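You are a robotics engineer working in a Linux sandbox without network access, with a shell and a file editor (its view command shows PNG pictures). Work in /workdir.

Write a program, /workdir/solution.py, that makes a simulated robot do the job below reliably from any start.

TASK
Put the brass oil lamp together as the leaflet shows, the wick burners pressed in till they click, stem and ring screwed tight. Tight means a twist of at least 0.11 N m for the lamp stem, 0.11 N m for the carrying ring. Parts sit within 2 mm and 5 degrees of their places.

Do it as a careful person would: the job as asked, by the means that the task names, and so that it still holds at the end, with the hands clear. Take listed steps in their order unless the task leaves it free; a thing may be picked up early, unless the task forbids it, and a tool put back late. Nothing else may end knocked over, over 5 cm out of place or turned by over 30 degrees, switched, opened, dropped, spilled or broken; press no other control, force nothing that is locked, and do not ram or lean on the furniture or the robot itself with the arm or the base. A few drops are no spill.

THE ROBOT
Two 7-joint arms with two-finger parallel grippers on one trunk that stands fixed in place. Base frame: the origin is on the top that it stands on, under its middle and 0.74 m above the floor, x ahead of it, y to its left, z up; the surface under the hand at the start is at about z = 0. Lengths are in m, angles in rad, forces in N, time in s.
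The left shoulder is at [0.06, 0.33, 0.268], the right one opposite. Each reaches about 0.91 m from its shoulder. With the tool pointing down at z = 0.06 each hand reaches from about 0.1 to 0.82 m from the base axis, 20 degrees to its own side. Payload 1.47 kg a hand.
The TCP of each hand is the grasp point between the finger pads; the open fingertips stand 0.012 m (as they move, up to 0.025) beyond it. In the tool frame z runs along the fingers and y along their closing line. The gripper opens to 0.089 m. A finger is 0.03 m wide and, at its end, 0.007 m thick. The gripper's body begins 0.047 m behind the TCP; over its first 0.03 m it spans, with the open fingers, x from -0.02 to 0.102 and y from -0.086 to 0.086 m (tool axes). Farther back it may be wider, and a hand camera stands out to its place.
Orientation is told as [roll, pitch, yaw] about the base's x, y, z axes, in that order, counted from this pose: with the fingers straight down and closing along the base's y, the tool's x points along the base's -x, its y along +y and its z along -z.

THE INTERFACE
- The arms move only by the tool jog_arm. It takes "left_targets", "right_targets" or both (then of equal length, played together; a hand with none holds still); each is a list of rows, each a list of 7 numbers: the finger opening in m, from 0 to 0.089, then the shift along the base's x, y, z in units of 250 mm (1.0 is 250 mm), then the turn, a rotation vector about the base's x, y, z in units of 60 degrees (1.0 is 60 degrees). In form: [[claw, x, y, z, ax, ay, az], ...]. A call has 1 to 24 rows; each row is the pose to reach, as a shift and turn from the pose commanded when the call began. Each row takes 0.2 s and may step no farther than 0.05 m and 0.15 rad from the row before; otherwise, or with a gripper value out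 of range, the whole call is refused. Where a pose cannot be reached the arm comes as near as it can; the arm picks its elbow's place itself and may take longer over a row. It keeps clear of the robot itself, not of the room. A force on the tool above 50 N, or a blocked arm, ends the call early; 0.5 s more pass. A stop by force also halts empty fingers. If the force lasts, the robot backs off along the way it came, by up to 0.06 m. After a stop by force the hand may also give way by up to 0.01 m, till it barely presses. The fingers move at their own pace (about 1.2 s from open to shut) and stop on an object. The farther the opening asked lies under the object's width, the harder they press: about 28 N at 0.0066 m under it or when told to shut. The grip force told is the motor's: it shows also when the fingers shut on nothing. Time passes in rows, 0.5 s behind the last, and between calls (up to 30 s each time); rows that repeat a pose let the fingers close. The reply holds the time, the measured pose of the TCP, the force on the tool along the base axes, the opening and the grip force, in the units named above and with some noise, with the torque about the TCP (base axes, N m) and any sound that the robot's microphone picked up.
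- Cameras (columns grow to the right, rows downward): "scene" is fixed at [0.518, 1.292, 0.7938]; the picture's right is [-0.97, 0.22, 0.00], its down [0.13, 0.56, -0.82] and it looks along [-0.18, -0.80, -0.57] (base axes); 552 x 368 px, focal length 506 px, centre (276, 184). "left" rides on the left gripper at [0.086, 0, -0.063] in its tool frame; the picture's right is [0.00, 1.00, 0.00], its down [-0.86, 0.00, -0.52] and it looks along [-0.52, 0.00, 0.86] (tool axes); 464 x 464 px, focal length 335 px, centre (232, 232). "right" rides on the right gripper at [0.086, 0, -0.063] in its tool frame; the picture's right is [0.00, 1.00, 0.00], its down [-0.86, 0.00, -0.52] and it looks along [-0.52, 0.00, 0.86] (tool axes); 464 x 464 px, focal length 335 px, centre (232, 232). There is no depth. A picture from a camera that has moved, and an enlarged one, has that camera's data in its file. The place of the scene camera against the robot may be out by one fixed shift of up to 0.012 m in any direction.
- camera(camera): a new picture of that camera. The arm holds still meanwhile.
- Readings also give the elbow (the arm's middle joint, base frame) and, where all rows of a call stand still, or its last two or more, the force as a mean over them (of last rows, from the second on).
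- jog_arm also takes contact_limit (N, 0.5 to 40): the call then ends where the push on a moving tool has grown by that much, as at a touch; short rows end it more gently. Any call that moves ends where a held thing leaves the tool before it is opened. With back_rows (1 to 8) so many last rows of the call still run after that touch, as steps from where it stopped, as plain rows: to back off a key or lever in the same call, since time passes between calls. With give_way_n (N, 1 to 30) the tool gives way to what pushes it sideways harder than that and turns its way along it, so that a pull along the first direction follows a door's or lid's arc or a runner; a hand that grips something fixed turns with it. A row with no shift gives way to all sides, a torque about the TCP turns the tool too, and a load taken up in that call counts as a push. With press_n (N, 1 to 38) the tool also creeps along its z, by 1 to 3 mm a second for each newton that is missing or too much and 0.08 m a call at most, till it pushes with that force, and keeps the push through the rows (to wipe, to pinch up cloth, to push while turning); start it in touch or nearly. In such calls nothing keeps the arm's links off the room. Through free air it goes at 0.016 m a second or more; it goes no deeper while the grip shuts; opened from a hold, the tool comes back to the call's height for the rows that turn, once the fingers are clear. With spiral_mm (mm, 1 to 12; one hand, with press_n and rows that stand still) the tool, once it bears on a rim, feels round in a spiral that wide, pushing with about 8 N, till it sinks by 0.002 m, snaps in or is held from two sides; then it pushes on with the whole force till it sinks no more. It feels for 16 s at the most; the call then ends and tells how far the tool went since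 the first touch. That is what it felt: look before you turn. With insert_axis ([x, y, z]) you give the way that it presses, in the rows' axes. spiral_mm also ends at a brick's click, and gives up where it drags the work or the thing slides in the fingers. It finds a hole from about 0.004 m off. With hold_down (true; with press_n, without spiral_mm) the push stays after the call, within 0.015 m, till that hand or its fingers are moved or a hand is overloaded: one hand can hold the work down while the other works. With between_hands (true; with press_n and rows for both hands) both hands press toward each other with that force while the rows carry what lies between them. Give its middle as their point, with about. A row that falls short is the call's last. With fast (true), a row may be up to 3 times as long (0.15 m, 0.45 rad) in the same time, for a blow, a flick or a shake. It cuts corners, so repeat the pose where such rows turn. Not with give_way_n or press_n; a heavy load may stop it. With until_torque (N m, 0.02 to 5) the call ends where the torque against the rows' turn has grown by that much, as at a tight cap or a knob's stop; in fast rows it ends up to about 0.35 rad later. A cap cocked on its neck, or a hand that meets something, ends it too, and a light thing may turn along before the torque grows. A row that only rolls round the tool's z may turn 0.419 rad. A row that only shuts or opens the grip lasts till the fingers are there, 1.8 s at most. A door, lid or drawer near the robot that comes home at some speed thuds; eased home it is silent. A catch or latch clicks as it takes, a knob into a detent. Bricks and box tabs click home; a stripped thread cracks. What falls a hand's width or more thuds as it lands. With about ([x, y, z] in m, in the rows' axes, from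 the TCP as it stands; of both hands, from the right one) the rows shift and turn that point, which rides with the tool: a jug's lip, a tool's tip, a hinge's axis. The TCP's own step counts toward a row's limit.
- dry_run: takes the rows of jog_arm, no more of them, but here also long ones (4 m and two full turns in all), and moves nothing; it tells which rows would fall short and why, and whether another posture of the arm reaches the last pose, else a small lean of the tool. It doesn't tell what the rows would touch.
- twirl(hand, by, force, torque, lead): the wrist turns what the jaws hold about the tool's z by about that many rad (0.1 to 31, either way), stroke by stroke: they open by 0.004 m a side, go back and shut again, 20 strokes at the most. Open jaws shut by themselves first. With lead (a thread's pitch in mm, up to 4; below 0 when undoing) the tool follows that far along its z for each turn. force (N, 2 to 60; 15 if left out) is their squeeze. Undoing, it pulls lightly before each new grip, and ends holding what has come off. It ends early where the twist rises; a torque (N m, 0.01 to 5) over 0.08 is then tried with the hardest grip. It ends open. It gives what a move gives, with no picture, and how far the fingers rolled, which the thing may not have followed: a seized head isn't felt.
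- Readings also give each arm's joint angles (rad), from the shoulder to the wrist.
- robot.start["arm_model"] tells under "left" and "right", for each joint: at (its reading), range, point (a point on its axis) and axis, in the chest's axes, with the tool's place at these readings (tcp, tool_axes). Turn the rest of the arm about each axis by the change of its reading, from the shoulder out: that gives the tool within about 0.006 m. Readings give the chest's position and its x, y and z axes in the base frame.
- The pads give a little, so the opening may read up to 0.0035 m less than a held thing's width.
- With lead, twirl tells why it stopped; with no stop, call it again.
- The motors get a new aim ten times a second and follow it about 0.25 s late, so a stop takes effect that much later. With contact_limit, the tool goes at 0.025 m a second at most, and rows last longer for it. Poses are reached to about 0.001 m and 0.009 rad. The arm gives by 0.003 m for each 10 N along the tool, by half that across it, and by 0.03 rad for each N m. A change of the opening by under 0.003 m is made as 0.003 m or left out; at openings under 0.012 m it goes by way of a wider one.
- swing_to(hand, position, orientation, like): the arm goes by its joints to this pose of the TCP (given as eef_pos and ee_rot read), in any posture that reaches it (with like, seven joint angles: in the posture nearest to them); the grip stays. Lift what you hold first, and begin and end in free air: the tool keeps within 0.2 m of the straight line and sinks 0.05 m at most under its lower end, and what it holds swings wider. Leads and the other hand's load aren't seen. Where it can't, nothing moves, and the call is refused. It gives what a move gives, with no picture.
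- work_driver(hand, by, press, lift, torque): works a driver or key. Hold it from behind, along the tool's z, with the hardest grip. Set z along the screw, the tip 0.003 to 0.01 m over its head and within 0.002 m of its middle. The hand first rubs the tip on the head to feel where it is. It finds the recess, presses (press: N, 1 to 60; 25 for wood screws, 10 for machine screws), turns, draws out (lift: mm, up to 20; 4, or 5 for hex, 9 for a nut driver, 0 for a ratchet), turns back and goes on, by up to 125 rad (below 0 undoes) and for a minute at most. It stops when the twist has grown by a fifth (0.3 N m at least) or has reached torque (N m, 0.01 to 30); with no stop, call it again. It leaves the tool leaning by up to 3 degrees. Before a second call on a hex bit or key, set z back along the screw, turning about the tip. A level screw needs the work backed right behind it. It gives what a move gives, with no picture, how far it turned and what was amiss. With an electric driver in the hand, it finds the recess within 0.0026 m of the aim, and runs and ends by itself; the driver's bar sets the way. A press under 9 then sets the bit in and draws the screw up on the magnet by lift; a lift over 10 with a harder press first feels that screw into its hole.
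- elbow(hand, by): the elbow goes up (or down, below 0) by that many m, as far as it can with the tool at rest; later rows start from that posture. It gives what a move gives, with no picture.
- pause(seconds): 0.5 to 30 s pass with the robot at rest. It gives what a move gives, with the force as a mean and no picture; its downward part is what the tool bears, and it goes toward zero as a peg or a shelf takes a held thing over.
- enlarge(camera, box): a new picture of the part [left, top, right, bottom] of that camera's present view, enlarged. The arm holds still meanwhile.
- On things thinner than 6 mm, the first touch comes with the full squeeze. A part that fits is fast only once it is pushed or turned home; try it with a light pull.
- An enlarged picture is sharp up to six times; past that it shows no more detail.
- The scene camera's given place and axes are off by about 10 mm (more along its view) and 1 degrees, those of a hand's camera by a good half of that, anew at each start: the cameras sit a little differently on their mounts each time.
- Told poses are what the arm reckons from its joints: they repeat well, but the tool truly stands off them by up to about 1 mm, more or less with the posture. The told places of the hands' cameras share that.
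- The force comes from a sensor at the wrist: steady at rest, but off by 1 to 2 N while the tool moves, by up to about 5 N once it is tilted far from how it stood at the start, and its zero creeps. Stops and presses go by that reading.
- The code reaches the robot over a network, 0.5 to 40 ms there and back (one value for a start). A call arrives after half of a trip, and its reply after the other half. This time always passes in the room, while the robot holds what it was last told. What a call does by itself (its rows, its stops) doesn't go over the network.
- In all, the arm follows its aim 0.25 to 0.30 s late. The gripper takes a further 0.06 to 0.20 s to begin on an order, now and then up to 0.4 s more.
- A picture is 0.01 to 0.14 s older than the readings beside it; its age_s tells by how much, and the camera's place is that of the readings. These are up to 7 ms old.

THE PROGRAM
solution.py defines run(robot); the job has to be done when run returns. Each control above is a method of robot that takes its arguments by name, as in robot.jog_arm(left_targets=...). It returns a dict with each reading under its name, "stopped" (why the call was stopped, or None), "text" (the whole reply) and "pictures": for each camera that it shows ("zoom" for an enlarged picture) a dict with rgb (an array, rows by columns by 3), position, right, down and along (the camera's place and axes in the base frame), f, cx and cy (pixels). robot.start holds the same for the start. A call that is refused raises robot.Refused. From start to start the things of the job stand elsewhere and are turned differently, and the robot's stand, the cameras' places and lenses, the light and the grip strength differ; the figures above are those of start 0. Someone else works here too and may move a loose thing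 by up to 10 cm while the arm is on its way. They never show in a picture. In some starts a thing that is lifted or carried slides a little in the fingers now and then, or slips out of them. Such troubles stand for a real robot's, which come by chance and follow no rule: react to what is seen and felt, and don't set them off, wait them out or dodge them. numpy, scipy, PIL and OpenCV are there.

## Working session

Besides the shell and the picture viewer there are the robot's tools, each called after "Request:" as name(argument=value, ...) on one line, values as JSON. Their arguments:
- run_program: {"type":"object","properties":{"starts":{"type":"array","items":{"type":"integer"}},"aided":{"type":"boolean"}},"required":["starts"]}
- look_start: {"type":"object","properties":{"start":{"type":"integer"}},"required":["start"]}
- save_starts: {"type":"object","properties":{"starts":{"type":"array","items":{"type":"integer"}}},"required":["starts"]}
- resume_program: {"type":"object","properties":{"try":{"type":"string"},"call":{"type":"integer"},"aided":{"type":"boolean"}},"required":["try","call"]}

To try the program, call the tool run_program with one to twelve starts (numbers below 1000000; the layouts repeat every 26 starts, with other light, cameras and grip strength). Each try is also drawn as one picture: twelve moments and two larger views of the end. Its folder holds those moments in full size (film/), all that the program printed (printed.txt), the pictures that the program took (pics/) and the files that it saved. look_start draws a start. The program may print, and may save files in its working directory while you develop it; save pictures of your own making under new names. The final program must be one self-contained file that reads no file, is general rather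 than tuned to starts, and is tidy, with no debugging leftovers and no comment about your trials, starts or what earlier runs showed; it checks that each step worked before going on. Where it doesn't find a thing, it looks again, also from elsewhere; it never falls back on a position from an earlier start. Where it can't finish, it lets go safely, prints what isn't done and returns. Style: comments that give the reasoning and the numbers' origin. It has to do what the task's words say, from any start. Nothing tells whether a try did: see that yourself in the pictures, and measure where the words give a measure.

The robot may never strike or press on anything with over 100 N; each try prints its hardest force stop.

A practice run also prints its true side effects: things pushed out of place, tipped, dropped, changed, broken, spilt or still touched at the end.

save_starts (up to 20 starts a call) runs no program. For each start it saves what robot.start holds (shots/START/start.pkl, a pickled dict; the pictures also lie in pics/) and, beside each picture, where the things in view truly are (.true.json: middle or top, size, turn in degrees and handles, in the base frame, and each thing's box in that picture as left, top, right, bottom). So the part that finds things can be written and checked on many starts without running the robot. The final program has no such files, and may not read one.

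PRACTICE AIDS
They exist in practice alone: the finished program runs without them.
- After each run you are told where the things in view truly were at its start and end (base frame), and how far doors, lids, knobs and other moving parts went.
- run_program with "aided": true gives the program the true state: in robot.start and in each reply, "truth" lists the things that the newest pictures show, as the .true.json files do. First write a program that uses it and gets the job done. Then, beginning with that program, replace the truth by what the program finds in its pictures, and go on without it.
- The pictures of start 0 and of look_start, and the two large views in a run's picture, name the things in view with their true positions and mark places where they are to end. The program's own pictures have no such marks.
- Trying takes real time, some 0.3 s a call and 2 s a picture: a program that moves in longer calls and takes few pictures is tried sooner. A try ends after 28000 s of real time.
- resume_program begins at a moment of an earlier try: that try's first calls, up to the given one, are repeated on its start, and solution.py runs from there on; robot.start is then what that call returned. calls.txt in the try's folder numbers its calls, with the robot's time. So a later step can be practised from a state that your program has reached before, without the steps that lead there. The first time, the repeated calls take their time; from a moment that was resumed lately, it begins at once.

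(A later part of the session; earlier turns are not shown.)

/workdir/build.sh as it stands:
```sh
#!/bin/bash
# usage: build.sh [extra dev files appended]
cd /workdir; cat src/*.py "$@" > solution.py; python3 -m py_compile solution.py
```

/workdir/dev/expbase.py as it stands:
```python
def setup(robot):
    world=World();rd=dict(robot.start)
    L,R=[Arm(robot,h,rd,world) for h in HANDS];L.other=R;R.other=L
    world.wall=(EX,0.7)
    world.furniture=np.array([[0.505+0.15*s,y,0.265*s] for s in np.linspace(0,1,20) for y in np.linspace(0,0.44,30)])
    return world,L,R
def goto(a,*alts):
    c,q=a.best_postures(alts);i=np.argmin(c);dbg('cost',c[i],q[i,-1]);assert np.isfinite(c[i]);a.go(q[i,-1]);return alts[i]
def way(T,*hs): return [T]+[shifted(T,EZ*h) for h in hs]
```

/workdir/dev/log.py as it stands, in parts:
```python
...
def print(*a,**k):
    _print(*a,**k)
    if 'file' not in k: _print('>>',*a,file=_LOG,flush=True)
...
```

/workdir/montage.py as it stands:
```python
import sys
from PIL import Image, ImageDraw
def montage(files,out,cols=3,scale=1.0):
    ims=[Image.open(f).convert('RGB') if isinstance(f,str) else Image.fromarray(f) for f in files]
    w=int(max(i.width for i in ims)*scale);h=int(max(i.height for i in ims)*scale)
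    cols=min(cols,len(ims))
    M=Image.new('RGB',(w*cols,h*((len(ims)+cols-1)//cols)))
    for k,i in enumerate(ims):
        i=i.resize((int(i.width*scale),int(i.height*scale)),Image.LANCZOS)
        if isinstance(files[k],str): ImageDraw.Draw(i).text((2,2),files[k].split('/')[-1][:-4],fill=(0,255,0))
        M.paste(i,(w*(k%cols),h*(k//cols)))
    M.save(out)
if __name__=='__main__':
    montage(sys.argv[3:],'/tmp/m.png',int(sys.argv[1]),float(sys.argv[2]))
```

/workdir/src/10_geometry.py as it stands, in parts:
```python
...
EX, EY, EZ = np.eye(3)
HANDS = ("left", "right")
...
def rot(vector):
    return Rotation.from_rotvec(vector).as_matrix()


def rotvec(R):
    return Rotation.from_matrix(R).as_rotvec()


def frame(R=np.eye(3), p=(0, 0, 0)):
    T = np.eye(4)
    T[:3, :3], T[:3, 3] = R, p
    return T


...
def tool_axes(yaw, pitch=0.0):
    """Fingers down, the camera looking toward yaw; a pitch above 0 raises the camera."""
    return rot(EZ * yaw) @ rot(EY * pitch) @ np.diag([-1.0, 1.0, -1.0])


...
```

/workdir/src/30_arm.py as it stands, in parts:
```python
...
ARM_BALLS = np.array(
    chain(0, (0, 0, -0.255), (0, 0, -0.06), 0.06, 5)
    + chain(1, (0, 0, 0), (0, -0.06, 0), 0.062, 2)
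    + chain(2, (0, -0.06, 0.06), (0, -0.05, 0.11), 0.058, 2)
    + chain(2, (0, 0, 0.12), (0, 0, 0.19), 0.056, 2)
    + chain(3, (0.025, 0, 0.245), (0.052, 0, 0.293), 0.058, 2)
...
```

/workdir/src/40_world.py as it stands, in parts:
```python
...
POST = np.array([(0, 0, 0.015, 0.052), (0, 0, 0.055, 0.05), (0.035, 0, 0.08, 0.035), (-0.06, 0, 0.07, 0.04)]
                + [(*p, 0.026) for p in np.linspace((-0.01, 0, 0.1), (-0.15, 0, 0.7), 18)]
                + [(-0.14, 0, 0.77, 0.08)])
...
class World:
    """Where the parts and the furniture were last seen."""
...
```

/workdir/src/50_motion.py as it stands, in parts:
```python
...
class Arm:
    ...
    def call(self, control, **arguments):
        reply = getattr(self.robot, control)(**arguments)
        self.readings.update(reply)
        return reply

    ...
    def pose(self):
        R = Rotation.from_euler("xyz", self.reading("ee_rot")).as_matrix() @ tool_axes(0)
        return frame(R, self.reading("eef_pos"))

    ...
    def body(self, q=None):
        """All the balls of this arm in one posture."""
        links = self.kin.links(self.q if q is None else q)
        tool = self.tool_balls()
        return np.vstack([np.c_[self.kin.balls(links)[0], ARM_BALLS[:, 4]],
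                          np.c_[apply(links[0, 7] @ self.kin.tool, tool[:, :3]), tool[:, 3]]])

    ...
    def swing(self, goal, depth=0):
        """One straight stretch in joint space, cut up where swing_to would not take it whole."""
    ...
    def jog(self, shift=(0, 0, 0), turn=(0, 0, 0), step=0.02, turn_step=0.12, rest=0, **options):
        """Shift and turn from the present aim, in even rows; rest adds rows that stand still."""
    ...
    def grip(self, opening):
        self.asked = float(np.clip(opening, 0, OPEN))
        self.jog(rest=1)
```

```bash
cd /workdir; d=$(ls -d runs/*|tail -1); cat $d/log.txt; ls $d/pics/*png | xargs -n1 basename | tr '\n' ' '
```

```text
#1 t152/135 l jog_arm 2x w0.045 [0. 0. 0.] [0. 0. 0.] -> [387.  148.2 226.4] F [-0.1 -0.1  0.2] M [ 0.   -0.01  0.  ] w45.1/0N
#2 t153/136 l jog_arm 4x w0.045 [ 0.  0. 80.] [0. 0. 0.] -> [386.6 148.4 306.7] F [0.  0.3 0.2] M [-0.04  0.01  0.  ] w45.1/0N
cost 0.03157326713973477 [ 1.2423 -0.5386 -0.2665  2.4246 -0.8668  1.3287 -1.3473]
#3 t155/137 l swing_to -> [382.6 145.9 308.1] F [-0.1 -0.1 -0.2] M [ 0.01 -0.02  0.  ] w45.1/0N dq0.05
#4 t160/141 l jog_arm 24x w0.045 [  -0.1   -0.5 -240. ] [ 0.1 -0.2 -0.1] -> [382.4 145.7  67.5] F [ 0.1 -0.1  0.1] M [-0.01  0.03  0.01] w45.1/0N
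#5 t161/141 l jog_arm 1x w0.045 [ 0.1 -0.3  0.6] [-0.1  0.2 -0.1] -> [382.4 145.2  68.9] F [-0.1 -0.3 -0.3] M [ 0.05 -0.02  0.03] w45.1/0N
#6 t162/142 l jog_arm 1x w0.045 [ 0.1  0.2 -0.8] [0.1 0.  0.2] -> [382.2 145.2  67.4] F [ 0.1  0.  -0.2] M [0.   0.01 0.  ] w45.1/0N
#7 t163/143 l jog_arm 2x w0.000 [0. 0. 0.] [0. 0. 0.] -> [382.1 145.5  67.5] F [-0.8  1.8  0.2] M [-0.02 -0.01 -0.05] w30.7/28N
#8 t164/144 l pause seconds=0.5 -> [382.1 145.5  67.5] F [-0.9  2.   0.1] M [-0.02 -0.01 -0.05] w30.7/28N
#9 t166/146 l jog_arm 5x w0.000 [0. 0. 0.] [-0. -0. -3.] about=[ 0.005  0.003 -0.006] -> [382.2 145.   67.9] F [-0.9  0.2  0.2] M [-0.12 -0.03  0.18] w30.4/27N
#10 t167/148 l jog_arm 5x w0.000 [0. 0. 0.] [-0. -0. -3.] about=[ 0.005  0.003 -0.006] -> [381.7 144.5  69.2] F [-2.3 -0.3  3.1] M [-0.04  0.01  0.14] w26.4/28N
#11 t169/150 l jog_arm 5x w0.000 [0. 0. 0.] [-0. -0. -3.] about=[ 0.005  0.003 -0.006] -> [381.6 144.8  69.2] F [-2.4 -0.5  3. ] M [0.   0.03 0.15] w26.4/28N
#12 t170/152 l jog_arm 5x w0.000 [0. 0. 0.] [-0. -0. -3.] about=[ 0.005  0.003 -0.006] -> [381.6 145.   69.1] F [-2.7 -1.   3.2] M [0.01 0.02 0.17] w26.4/28N
TRUTH [('lamp foot', [0.388, 0.147, 0.026], 75.0, 0), ('lamp stem', [0.388, 0.147, 0.143], -81.0, 0)]
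#16 t172/154 l jog_arm 3x w0.000 [-0. -0. -3.] [0. 0. 0.] -> [381.6 145.   69.1] F [-5.2  1.9 12.4] M [0.04 0.09 0.12] w26.4/28N
#17 t173/156 l jog_arm 5x w0.000 [0. 0. 0.] [-0. -0. -3.] about=[ 0.005  0.003 -0.006] -> [381.4 145.3  69. ] F [-5.   1.9 11.7] M [0.07 0.1  0.24] w26.4/28N
#18 t175/158 l jog_arm 5x w0.000 [0. 0. 0.] [-0. -0. -3.] about=[ 0.005  0.003 -0.006] -> [381.2 145.8  69. ] F [-4.7  1.5 12.3] M [0.05 0.13 0.25] w26.4/28N
#19 t176/160 l jog_arm 5x w0.000 [0. 0. 0.] [-0. -0. -3.] about=[ 0.005  0.003 -0.006] -> [381.2 146.1  69. ] F [-5.2  1.9 12.4] M [0.04 0.13 0.25] w26.4/28N
#20 t178/163 l jog_arm 5x w0.000 [0. 0. 0.] [-0. -0. -3.] about=[ 0.005  0.003 -0.006] -> [382.2 146.4  69.2] F [-2.6  0.9  9.8] M [-0.12 -0.05  0.45] w26.8/28N
TRUTH [('lamp foot', [0.389, 0.147, 0.026], 74.0, 0), ('lamp stem', [0.389, 0.147, 0.143], -92.0, 0)]
#24 t180/165 l jog_arm 2x w0.045 [0. 0. 0.] [0. 0. 0.] -> [382.2 146.4  69.2] F [0.1 0.  0.1] M [-0.02  0.03  0.  ] w45.1/0N
#25 t183/167 l jog_arm 12x w0.045 [  0.   0. 240.] [0. 0. 0.] -> [381.5 147.  304.9] F [ 0.1 -0.2  0.1] M [0.01 0.02 0.04] w45.1/0N
cost 0.11799860168748048 [-0.1413 -0.3368 -0.0987  2.7866  0.466   1.2144  0.5373]
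#26 t185/169 l swing_to -> [339.1 271.9 267. ] F [0.1 0.2 0. ] M [-0.03  0.02  0.  ] w45.1/0N dq0.01
#27 t187/170 l swing_to -> [267.2 279.8 112.4] F [0.5 0.6 0.4] M [-0.04  0.06 -0.01] w45.1/0N dq0.00
#28 t189/171 l jog_arm 8x w0.045 [  0.2  -0.1 -79.8] [-0.  -0.  -0.2] -> [267.8 279.2  32.8] F [0.5 0.7 0.6] M [-0.05  0.05 -0.01] w45.1/0N
#29 t190/172 l jog_arm 1x w0.045 [-0.4  0.5 -0.2] [ 0.  -0.2 -0.1] -> [266.9 280.2  32.6] F [0.6 0.5 0.5] M [-0.04  0.06 -0.02] w45.1/0N
#30 t190/172 l jog_arm 1x w0.045 [ 0.5 -0.5  0. ] [ 0.  -0.2 -0.1] -> [267.5 279.1  32.8] F [0.5 0.6 0.4] M [-0.05  0.05  0.  ] w45.1/0N
#31 t192/173 l jog_arm 2x w0.000 [0. 0. 0.] [0. 0. 0.] -> [267.6 279.2  32.8] F [0.6 0.6 0.7] M [-0.03  0.05 -0.02] w25.6/27N
#32 l camera
#33 t195/178 l jog_arm 14x w0.000 [  0.   0. 270.] [0. 0. 0.] -> [267.2 279.7 302.7] F [0.7 0.6 0.2] M [-0.06  0.07 -0.02] w25.6/28N
#34 t196/179 l pause seconds=0.5 -> [267.1 279.7 302.2] F [0.6 0.5 0.3] M [-0.03  0.07 -0.02] w25.6/29N
cost 0.020672034394828773 [-0.0353 -0.2128  0.1307  2.1401  0.62    1.5409  1.0106]
#35 t198/181 l swing_to -> [390.9 156.5 298.8] F [0.5 0.7 0.3] M [-0.05  0.05 -0.01] w25.6/28N dq0.02
#36 t200/183 l jog_arm 1x w0.000 [  0.5  -0.8 -14.2] [-0.1  0.1  0.1] -> [392.4 154.8 284.4] F [0.5 0.9 0.4] M [-0.06  0.04  0.  ] w25.6/28N
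#37 t201/184 l jog_arm 1x w0.000 [-1.   0.9  0.2] [-0.  -0.  -0.4] -> [391.8 155.5 284.3] F [0.7 0.7 0. ] M [-0.07  0.07 -0.02] w25.6/27N
#38 t202/185 l jog_arm 1x w0.000 [-0.4  0.2  0.3] [-0.1 -0.1  0.2] -> [391.2 156.  284.3] F [0.6 0.5 0.3] M [-0.02  0.06 -0.02] w25.6/28N
#39 l camera
TRUTH [('glazed bead', [0.387, 0.149, 0.268], -80.0, 1), ('lamp stem', [0.389, 0.147, 0.143], -92.0, 0)]
#43 t203/189 l jog_arm 24x w0.000 [ -0.   -0.  -71.6] [0. 0. 0.] contact_limit=4 -> [391.3 155.2 269.9] F [ 2.   0.  -0.5] M [-0.07  0.03  0.  ] w25.6/28N stopped in row 7 (left hand): the force on the tool changed by as much as was asked; the commanded pose now lies on the row's line, as far along as the tool got
TRUTH [('glazed bead', [0.387, 0.148, 0.254], -80.0, 1), ('lamp stem', [0.388, 0.147, 0.143], -92.0, 0)]
#47 t205/191 l jog_arm 2x w0.075 [0. 0. 0.] [0. 0. 0.] -> [390.8 156.1 270.3] F [0.6 0.5 0.3] M [-0.05  0.07 -0.02] w74.4/0N heard: thud
#48 t208/192 l jog_arm 10x w0.075 [  0.   0. 200.] [0. 0. 0.] -> [391.1 156.1 470.2] F [0.6 0.7 0.6] M [-0.04  0.05 -0.02] w74.4/0N
cost 0.03752955324167799 [-0.7269 -0.5139 -0.0109  2.171  -0.0054  1.4845  1.3584]
#49 t209/193 l swing_to -> [300.2 550.2 349.7] F [ 0.2 -0.3  0.1] M [0.03 0.04 0.  ] w74.4/0N dq0.01
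#50 t211/195 r jog_arm 2x w0.075 [0. 0. 0.] [0. 0. 0.] -> [ 300.5 -449.8  349.8] F [ 0.2  0.3 -0.5] M [-0.05  0.02  0.01] w74.8/0N
cost 0.03620529366725707 [ 0.5466 -0.1421  0.0066  2.1223  0.4751  1.4536 -2.1924]
#51 t213/196 r swing_to -> [314.6 -44.  265.2] F [ 0.   0.  -0.8] M [0.02 0.05 0.01] w74.8/0N dq0.01
#52 r camera
053_scene.png 054_left.png 055_right.png 061_scene.png 062_left.png 063_right.png 073_left.png 081_left.png 082_scene.png 083_left.png 084_right.png 086_scene.png 087_left.png 088_right.png 094_right.png 
```

```bash
cd /workdir; cat > src/60_picture.py <<'E'
# ---------------------------------------------------------------- pictures

class Picture:
    def __init__(self, data, arm):
        self.rgb = np.asarray(data["rgb"])
        self.f, self.centre = data["f"], np.array([data["cx"], data["cy"]]) - 0.5
        self.told = frame(rot(rotvec(np.c_[data["right"], data["down"], data["along"]])), data["position"])
        self.mount = arm.mount
        self.hand, self.tool, self.opening = arm.hand, arm.pose, arm.width
        self.robot_balls = np.vstack([POST, arm.body()[:len(ARM_BALLS)], arm.other.body()])


E
cat > dev/e3.py <<'E'
def run(robot):
    import pickle
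    world=World();rd=dict(robot.start)
    arms=L,R=[Arm(robot,h,rd,world) for h in HANDS];L.other=R;R.other=L
    world.wall=(EX,0.7)
    pics=[];TR={}
    def spin(a):
        q=a.q
        for t in np.linspace(2.5,-2.5,5)*np.sign(q[6]+1e-9):
            q[6]=t;a.swing(q)
            r=a.call('camera',camera=a.hand);p=Picture(r['pictures'][a.hand],a);pics.append(dict(p.__dict__,q=a.q))
            for t in r['truth']:TR[t['name'],tuple(t['centre'])]=t
    for a in arms: a.jog(EZ*(0.42-a.pose[2,3]),step=0.03)
    for a in arms: spin(a)
    for a in sorted(arms,key=lambda a:-a.pose[1,3]*np.sign(a.kin.shoulder[1]))[::-1]:
        goto(a,*[[frame(tool_axes(y),[0.27,0.16*np.sign(a.kin.shoulder[1]),0.33])] for y in (0,3)])
    for a in arms: spin(a)
    fing=[]
    for a in arms:
        for w in (0.05,0.015):
            a.grip(w);fing.append(Picture(a.call('enlarge',camera=a.hand,box=[117,230,347,460])['pictures']['zoom'],a).__dict__)
    pickle.dump((pics,list(TR.values()),fing),open('survey.pkl','wb'))
E
./build.sh dev/log.py dev/expbase.py dev/e3.py
```

```text
(no output)
```

Request:
run_program(starts=[0,3,8,9,19,24], aided=true)

```text
start 0: the program ran to its end; ended at 54 s after 52 calls; force stops 0; side effects: none; picture: runs/008_start0/film.png
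truly, at the start (base frame, m): lamp foot middle [0.357, 0.227, 0.026], turned -168.0 degrees; glazed bead middle [0.336, 0.41, 0.016], turned -163.0 degrees; oil font middle [0.274, -0.008, 0.023], turned -44.0 degrees; font lid middle [0.602, 0.316, 0.015], turned 62.0 degrees; light shield middle [0.311, 0.548, 0.02], turned 49.0 degrees; lamp stem middle [0.562, 0.407, 0.113], turned -135.0 degrees; wick burner middle [0.174, 0.233, 0.007], turned 62.0 degrees; wick burner middle [0.111, 0.183, 0.007], turned -103.0 degrees; wick burner middle [0.047, 0.116, 0.007], turned -46.0 degrees; carrying ring middle [0.178, 0.291, 0.006], turned -25.0 degrees; leaflet middle [0.597, 0.074, 0.133], turned -129.0 degrees
truly, at the end (base frame, m): lamp foot middle [0.357, 0.227, 0.026], turned -168.0 degrees; glazed bead middle [0.336, 0.41, 0.016], turned -163.0 degrees; oil font middle [0.274, -0.008, 0.023], turned -44.0 degrees; font lid middle [0.602, 0.316, 0.015], turned 62.0 degrees; light shield middle [0.311, 0.548, 0.02], turned 49.0 degrees; lamp stem middle [0.562, 0.407, 0.113], turned -135.0 degrees; wick burner middle [0.174, 0.233, 0.007], turned 62.0 degrees; wick burner middle [0.111, 0.183, 0.007], turned -103.0 degrees; wick burner middle [0.047, 0.116, 0.007], turned -46.0 degrees; carrying ring middle [0.178, 0.291, 0.006], turned -25.0 degrees; leaflet middle [0.597, 0.074, 0.133], turned -129.0 degrees

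start 3: the program ran to its end; ended at 53 s after 52 calls; force stops 0; side effects: none; picture: runs/008_start3/film.png
truly, at the start (base frame, m): lamp foot middle [0.273, 0.355, 0.026], turned -27.0 degrees; glazed bead middle [0.4, 0.266, 0.016], turned 116.0 degrees; oil font middle [0.27, -0.023, 0.023], turned -23.0 degrees; font lid middle [0.576, 0.56, 0.015], turned 46.0 degrees; light shield middle [0.474, 0.376, 0.033], turned -7.0 degrees; lamp stem middle [0.562, 0.407, 0.113], turned -135.0 degrees; wick burner middle [0.282, 0.14, 0.007], turned -111.0 degrees; wick burner middle [0.167, 0.199, 0.007], turned 101.0 degrees; wick burner middle [0.223, 0.208, 0.007], turned -80.0 degrees; carrying ring middle [0.046, 0.115, 0.006], turned 14.0 degrees; leaflet middle [0.61, 0.098, 0.133], turned -134.0 degrees
truly, at the end (base frame, m): lamp foot middle [0.273, 0.355, 0.026], turned -27.0 degrees; glazed bead middle [0.4, 0.266, 0.016], turned 116.0 degrees; oil font middle [0.27, -0.023, 0.023], turned -23.0 degrees; font lid middle [0.576, 0.56, 0.015], turned 46.0 degrees; light shield middle [0.474, 0.376, 0.033], turned -7.0 degrees; lamp stem middle [0.562, 0.407, 0.113], turned -135.0 degrees; wick burner middle [0.282, 0.14, 0.007], turned -111.0 degrees; wick burner middle [0.167, 0.199, 0.007], turned 101.0 degrees; wick burner middle [0.223, 0.208, 0.007], turned -80.0 degrees; carrying ring middle [0.046, 0.115, 0.006], turned 14.0 degrees; leaflet middle [0.61, 0.098, 0.133], turned -134.0 degrees

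start 8: the program ran to its end; ended at 56 s after 52 calls; force stops 0; side effects: none; picture: runs/008_start8/film.png
truly, at the start (base frame, m): lamp foot middle [0.354, -0.035, 0.026], turned 144.0 degrees; glazed bead middle [0.161, 0.009, 0.016], turned -73.0 degrees; oil font middle [0.415, -0.351, 0.025], turned 1.0 degrees; font lid middle [0.207, 0.076, 0.02], turned 70.0 degrees; light shield middle [0.14, -0.071, 0.02], turned 100.0 degrees; lamp stem middle [0.31, 0.185, 0.113], turned -90.0 degrees; wick burner middle [0.26, -0.513, 0.007], turned 15.0 degrees; wick burner middle [0.142, -0.137, 0.007], turned -63.0 degrees; wick burner middle [0.118, -0.194, 0.007], turned 157.0 degrees; carrying ring middle [0.42, -0.223, 0.006], turned 12.0 degrees; leaflet middle [0.591, -0.083, 0.133], turned -88.0 degrees
truly, at the end (base frame, m): lamp foot middle [0.354, -0.035, 0.026], turned 144.0 degrees; glazed bead middle [0.161, 0.009, 0.016], turned -73.0 degrees; oil font middle [0.415, -0.351, 0.025], turned 1.0 degrees; font lid middle [0.207, 0.076, 0.02], turned 70.0 degrees; light shield middle [0.14, -0.071, 0.02], turned 100.0 degrees; lamp stem middle [0.31, 0.185, 0.113], turned -90.0 degrees; wick burner middle [0.26, -0.513, 0.007], turned 15.0 degrees; wick burner middle [0.142, -0.137, 0.007], turned -63.0 degrees; wick burner middle [0.118, -0.194, 0.007], turned 157.0 degrees; carrying ring middle [0.42, -0.223, 0.006], turned 12.0 degrees; leaflet middle [0.591, -0.083, 0.133], turned -88.0 degrees

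start 9: the program ran to its end; ended at 56 s after 52 calls; force stops 0; side effects: none; picture: runs/008_start9/film.png
truly, at the start (base frame, m): lamp foot middle [0.239, 0.251, 0.026], turned 17.0 degrees; glazed bead middle [0.464, 0.408, 0.016], turned -152.0 degrees; oil font middle [0.409, -0.078, 0.025], turned 8.0 degrees; font lid middle [0.223, 0.53, 0.021], turned -126.0 degrees; light shield middle [0.233, 0.571, 0.025], turned -180.0 degrees; lamp stem middle [0.31, 0.485, 0.113], turned -90.0 degrees; wick burner middle [0.186, 0.122, 0.007], turned 132.0 degrees; carrying ring middle [0.31, 0.09, 0.006], turned -174.0 degrees; leaflet middle [0.597, 0.158, 0.133], turned -92.0 degrees
truly, at the end (base frame, m): lamp foot middle [0.239, 0.251, 0.026], turned 17.0 degrees; glazed bead middle [0.464, 0.408, 0.016], turned -152.0 degrees; oil font middle [0.409, -0.078, 0.025], turned 8.0 degrees; font lid middle [0.223, 0.53, 0.021], turned -126.0 degrees; light shield middle [0.233, 0.571, 0.025], turned -180.0 degrees; lamp stem middle [0.31, 0.485, 0.113], turned -90.0 degrees; wick burner middle [0.186, 0.122, 0.007], turned 132.0 degrees; wick burner middle [0.109, -0.034, 0.007], turned -62.0 degrees; wick burner middle [0.346, -0.212, 0.007], turned 148.0 degrees; carrying ring middle [0.31, 0.09, 0.006], turned -174.0 degrees; leaflet middle [0.597, 0.158, 0.133], turned -92.0 degrees

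start 19: the program ran to its end; ended at 54 s after 52 calls; force stops 0; side effects: none; picture: runs/008_start19/film.png
truly, at the start (base frame, m): lamp foot middle [0.373, 0.239, 0.026], turned 68.0 degrees; glazed bead middle [0.487, 0.181, 0.016], turned 76.0 degrees; oil font middle [0.298, 0.054, 0.027], turned -128.0 degrees; font lid middle [0.354, 0.42, 0.015], turned -51.0 degrees; light shield middle [0.472, 0.491, 0.02], turned -136.0 degrees; lamp stem middle [0.562, 0.407, 0.113], turned -135.0 degrees; wick burner middle [0.284, -0.088, 0.007], turned -88.0 degrees; wick burner middle [0.31, 0.367, 0.007], turned 85.0 degrees; wick burner middle [0.03, 0.171, 0.007], turned 120.0 degrees; carrying ring middle [0.213, 0.148, 0.017], turned -172.0 degrees; leaflet middle [0.602, 0.025, 0.133], turned -139.0 degrees
truly, at the end (base frame, m): lamp foot middle [0.373, 0.239, 0.026], turned 68.0 degrees; glazed bead middle [0.487, 0.181, 0.016], turned 76.0 degrees; oil font middle [0.298, 0.054, 0.027], turned -128.0 degrees; font lid middle [0.354, 0.42, 0.015], turned -51.0 degrees; light shield middle [0.472, 0.491, 0.02], turned -136.0 degrees; lamp stem middle [0.562, 0.407, 0.113], turned -135.0 degrees; wick burner middle [0.284, -0.088, 0.007], turned -88.0 degrees; wick burner middle [0.31, 0.367, 0.007], turned 85.0 degrees; wick burner middle [0.03, 0.171, 0.007], turned 120.0 degrees; carrying ring middle [0.213, 0.148, 0.017], turned -172.0 degrees; leaflet middle [0.602, 0.025, 0.133], turned -139.0 degrees

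start 24: the program ran to its end; ended at 54 s after 52 calls; force stops 0; side effects: none; picture: runs/008_start24/film.png
truly, at the start (base frame, m): lamp foot middle [0.421, 0.192, 0.026], turned -177.0 degrees; glazed bead middle [0.624, 0.398, 0.016], turned -137.0 degrees; oil font middle [0.296, 0.023, 0.027], turned -133.0 degrees; font lid middle [0.301, 0.352, 0.015], turned -160.0 degrees; light shield middle [0.395, 0.374, 0.026], turned -125.0 degrees; lamp stem middle [0.562, 0.407, 0.113], turned -135.0 degrees; wick burner middle [0.245, -0.115, 0.007], turned 81.0 degrees; wick burner middle [0.365, 0.07, 0.007], turned -96.0 degrees; wick burner middle [0.271, 0.232, 0.007], turned -170.0 degrees; carrying ring middle [0.123, -0.044, 0.018], turned 9.0 degrees; leaflet middle [0.521, -0.035, 0.133], turned -136.0 degrees
truly, at the end (base frame, m): lamp foot middle [0.421, 0.192, 0.026], turned -177.0 degrees; glazed bead middle [0.624, 0.398, 0.016], turned -137.0 degrees; oil font middle [0.296, 0.023, 0.027], turned -133.0 degrees; font lid middle [0.301, 0.352, 0.015], turned -160.0 degrees; light shield middle [0.395, 0.374, 0.026], turned -125.0 degrees; lamp stem middle [0.562, 0.407, 0.113], turned -135.0 degrees; wick burner middle [0.245, -0.115, 0.007], turned 81.0 degrees; wick burner middle [0.365, 0.07, 0.007], turned -96.0 degrees; wick burner middle [0.271, 0.232, 0.007], turned -170.0 degrees; carrying ring middle [0.123, -0.044, 0.018], turned 9.0 degrees; leaflet middle [0.521, -0.035, 0.133], turned -136.0 degrees
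```

```bash
cd /workdir; d=$(ls -d runs/*|tail -1); grep -v camera $d/log.txt | cut -c1-150 | head -12; grep -h -E "REFUSED|dq0.[1-9]|dq[1-9]" runs/00[89]*/log.txt runs/01*/log.txt | cut -c1-200
```

```text
#1 t1/1 l jog_arm 4x w0.089 [  0.    0.  111.8] [0. 0. 0.] -> [423.7 450.8 420.4] F [ 0.2 -0.1  0. ] M [ 0.    0.04 -0.01] w88.7/0N
#2 t3/2 r jog_arm 4x w0.089 [  0.    0.  101.3] [0. 0. 0.] -> [461.   32.3 419.5] F [ 0.  -0.3 -0.2] M [0.06 0.01 0.  ] w88.7/0N
#3 t4/2 l swing_to -> [423.5 450.6 419.9] F [ 0.4 -0.1  0.1] M [0.   0.06 0.  ] w88.7/0N dq0.03
#5 t6/4 l swing_to -> [423.6 450.7 419.7] F [ 0.2  0.  -0.5] M [0.   0.03 0.  ] w88.7/0N dq0.06
#7 t8/6 l swing_to -> [423.8 450.4 420.4] F [ 0.3 -0.3 -0.3] M [0.04 0.05 0.  ] w88.7/0N dq0.01
#9 t11/8 l swing_to -> [423.8 450.5 420.3] F [ 0.1 -0.1 -0.3] M [0.   0.02 0.  ] w88.7/0N dq0.05
#11 t13/10 l swing_to -> [423.6 450.6 420. ] F [0.3 0.2 0.1] M [-0.03  0.04  0.  ] w88.7/0N dq0.11
#13 t14/11 r swing_to -> [460.8  32.4 419.8] F [ 0.1  0.  -0.1] M [0.   0.01 0.  ] w88.7/0N dq0.02
#15 t16/13 r swing_to -> [461.3  31.8 420.6] F [ 0.1 -0.2  0. ] M [0.04 0.03 0.01] w88.7/0N dq0.00
#17 t18/14 r swing_to -> [461.1  32.3 420.4] F [0.  0.  0.1] M [0.   0.01 0.  ] w88.7/0N dq0.03
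#19 t20/17 r swing_to -> [461.   32.1 420.1] F [ 0.1 -0.1 -0.1] M [0.01 0.03 0.01] w88.7/0N dq0.05
#21 t23/19 r swing_to -> [460.8  31.6 420.4] F [ 0.1 -0.1 -0.1] M [0.02 0.01 0.01] w88.7/0N dq0.01
#11 t12/10 l swing_to -> [384.  512.8 420.2] F [ 0.1  0.3 -0.2] M [-0.05  0.02  0.  ] w88.7/0N dq0.11
#19 t20/17 r swing_to -> [389.9 -31.  420.1] F [ 0.   0.  -0.4] M [ 0.   -0.01 -0.01] w88.8/0N dq0.14
#21 t22/19 r swing_to -> [390.1 -31.3 420. ] F [-0.2  0.  -0.2] M [ 0.   -0.04 -0.01] w88.8/0N dq0.18
#11 t13/10 l swing_to -> [423.6 450.6 420. ] F [0.3 0.2 0.1] M [-0.03  0.04  0.  ] w88.7/0N dq0.11grep: runs/01*/log.txt: No such file or directory
```

```bash
cd /workdir; python3 -c "
import pickle
from montage import montage
ims=[]
for s in (0,3,8,9,19,24):
    p,t,f=pickle.load(open(f'runs/008_start{s}/survey.pkl','rb'))
    ims+=[p[i]['rgb'] for i in (1,3,12,13,17)]+[f[s%2]['rgb']]
montage(ims,'/tmp/m.png',6,0.65)
"
```

```text
(no output)
```

View /tmp/m.png

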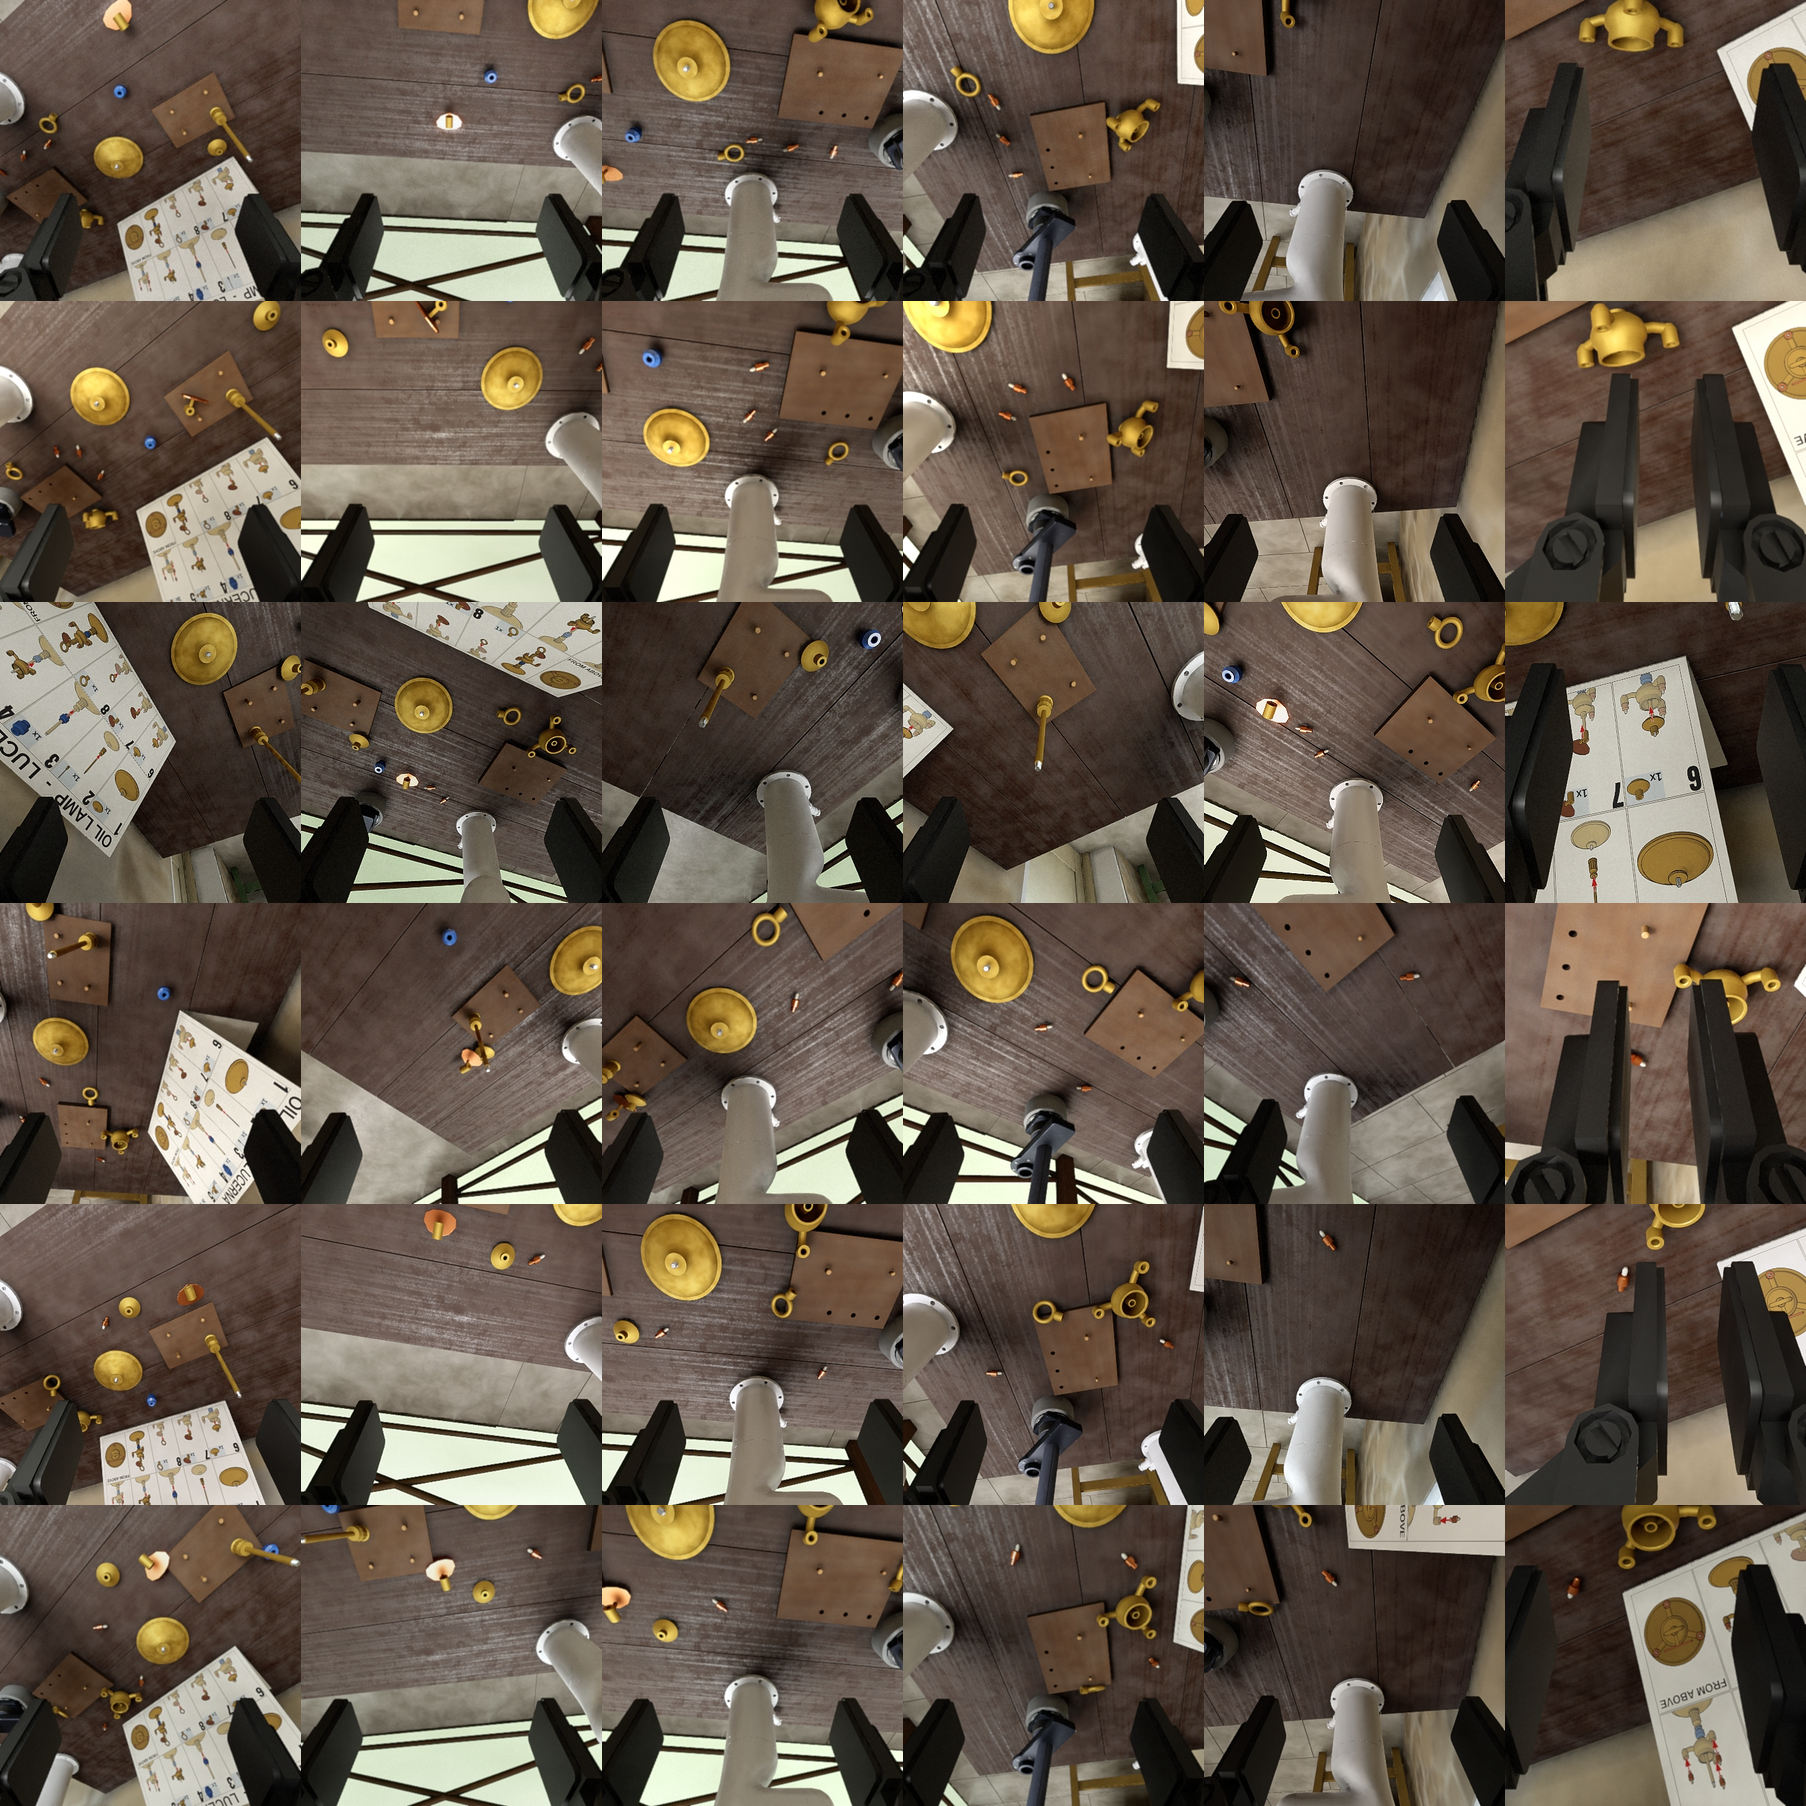

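```bash
cd /workdir; python3 -c "
import pickle,numpy as np,cv2
from montage import montage
ims=[]
for s in (0,3,8,9,19,24):
    P,t,f=pickle.load(open(f'runs/008_start{s}/survey.pkl','rb'))
    for h in('left','right'):
        px=np.vstack([cv2.GaussianBlur(p['rgb'],(0,0),0.8)[:280].reshape(-1,3) for p in P if p['hand']==h]).astype(float)
        l=np.log(px+12);a=l[:,0]-l[:,1];b=l[:,1]-l[:,2]
        print(s,h,P[0]['f'],np.round([np.median(a),np.median(b)],3),end='; ')
        i=((a+.5)*200).astype(int).clip(0,299);j=((1.6-b)*150).astype(int).clip(0,349)
        n=np.zeros((350,300));c=np.zeros((350,300,3));np.add.at(n,(j,i),1);np.add.at(c,(j,i),px)
        im=np.where(n[...,None]>1,c/np.maximum(n,1)[...,None],(0,40,0)).astype('u1')
        for v in(0,.25,.5,.75,1): cv2.line(im,(int((v+.5)*200),0),(int((v+.5)*200),400),(0,120,120));cv2.line(im,(0,int((1.6-v)*150)),(400,int((1.6-v)*150)),(0,120,120))
        ims.append(im)
montage(ims,'/tmp/m.png',6,1)
"
```

```text
0 left 335.3 [0.178 0.108]; 0 right 335.3 [0.182 0.112]; 3 left 335.3 [0.208 0.157]; 3 right 335.3 [0.22  0.158]; 8 left 335.3 [0.166 0.12 ]; 8 right 335.3 [0.202 0.134]; 9 left 335.3 [0.202 0.123]; 9 right 335.3 [0.182 0.087]; 19 left 335.3 [0.184 0.1  ]; 19 right 335.3 [0.176 0.121]; 24 left 335.3 [0.163 0.105]; 24 right 335.3 [0.179 0.118]; 
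```

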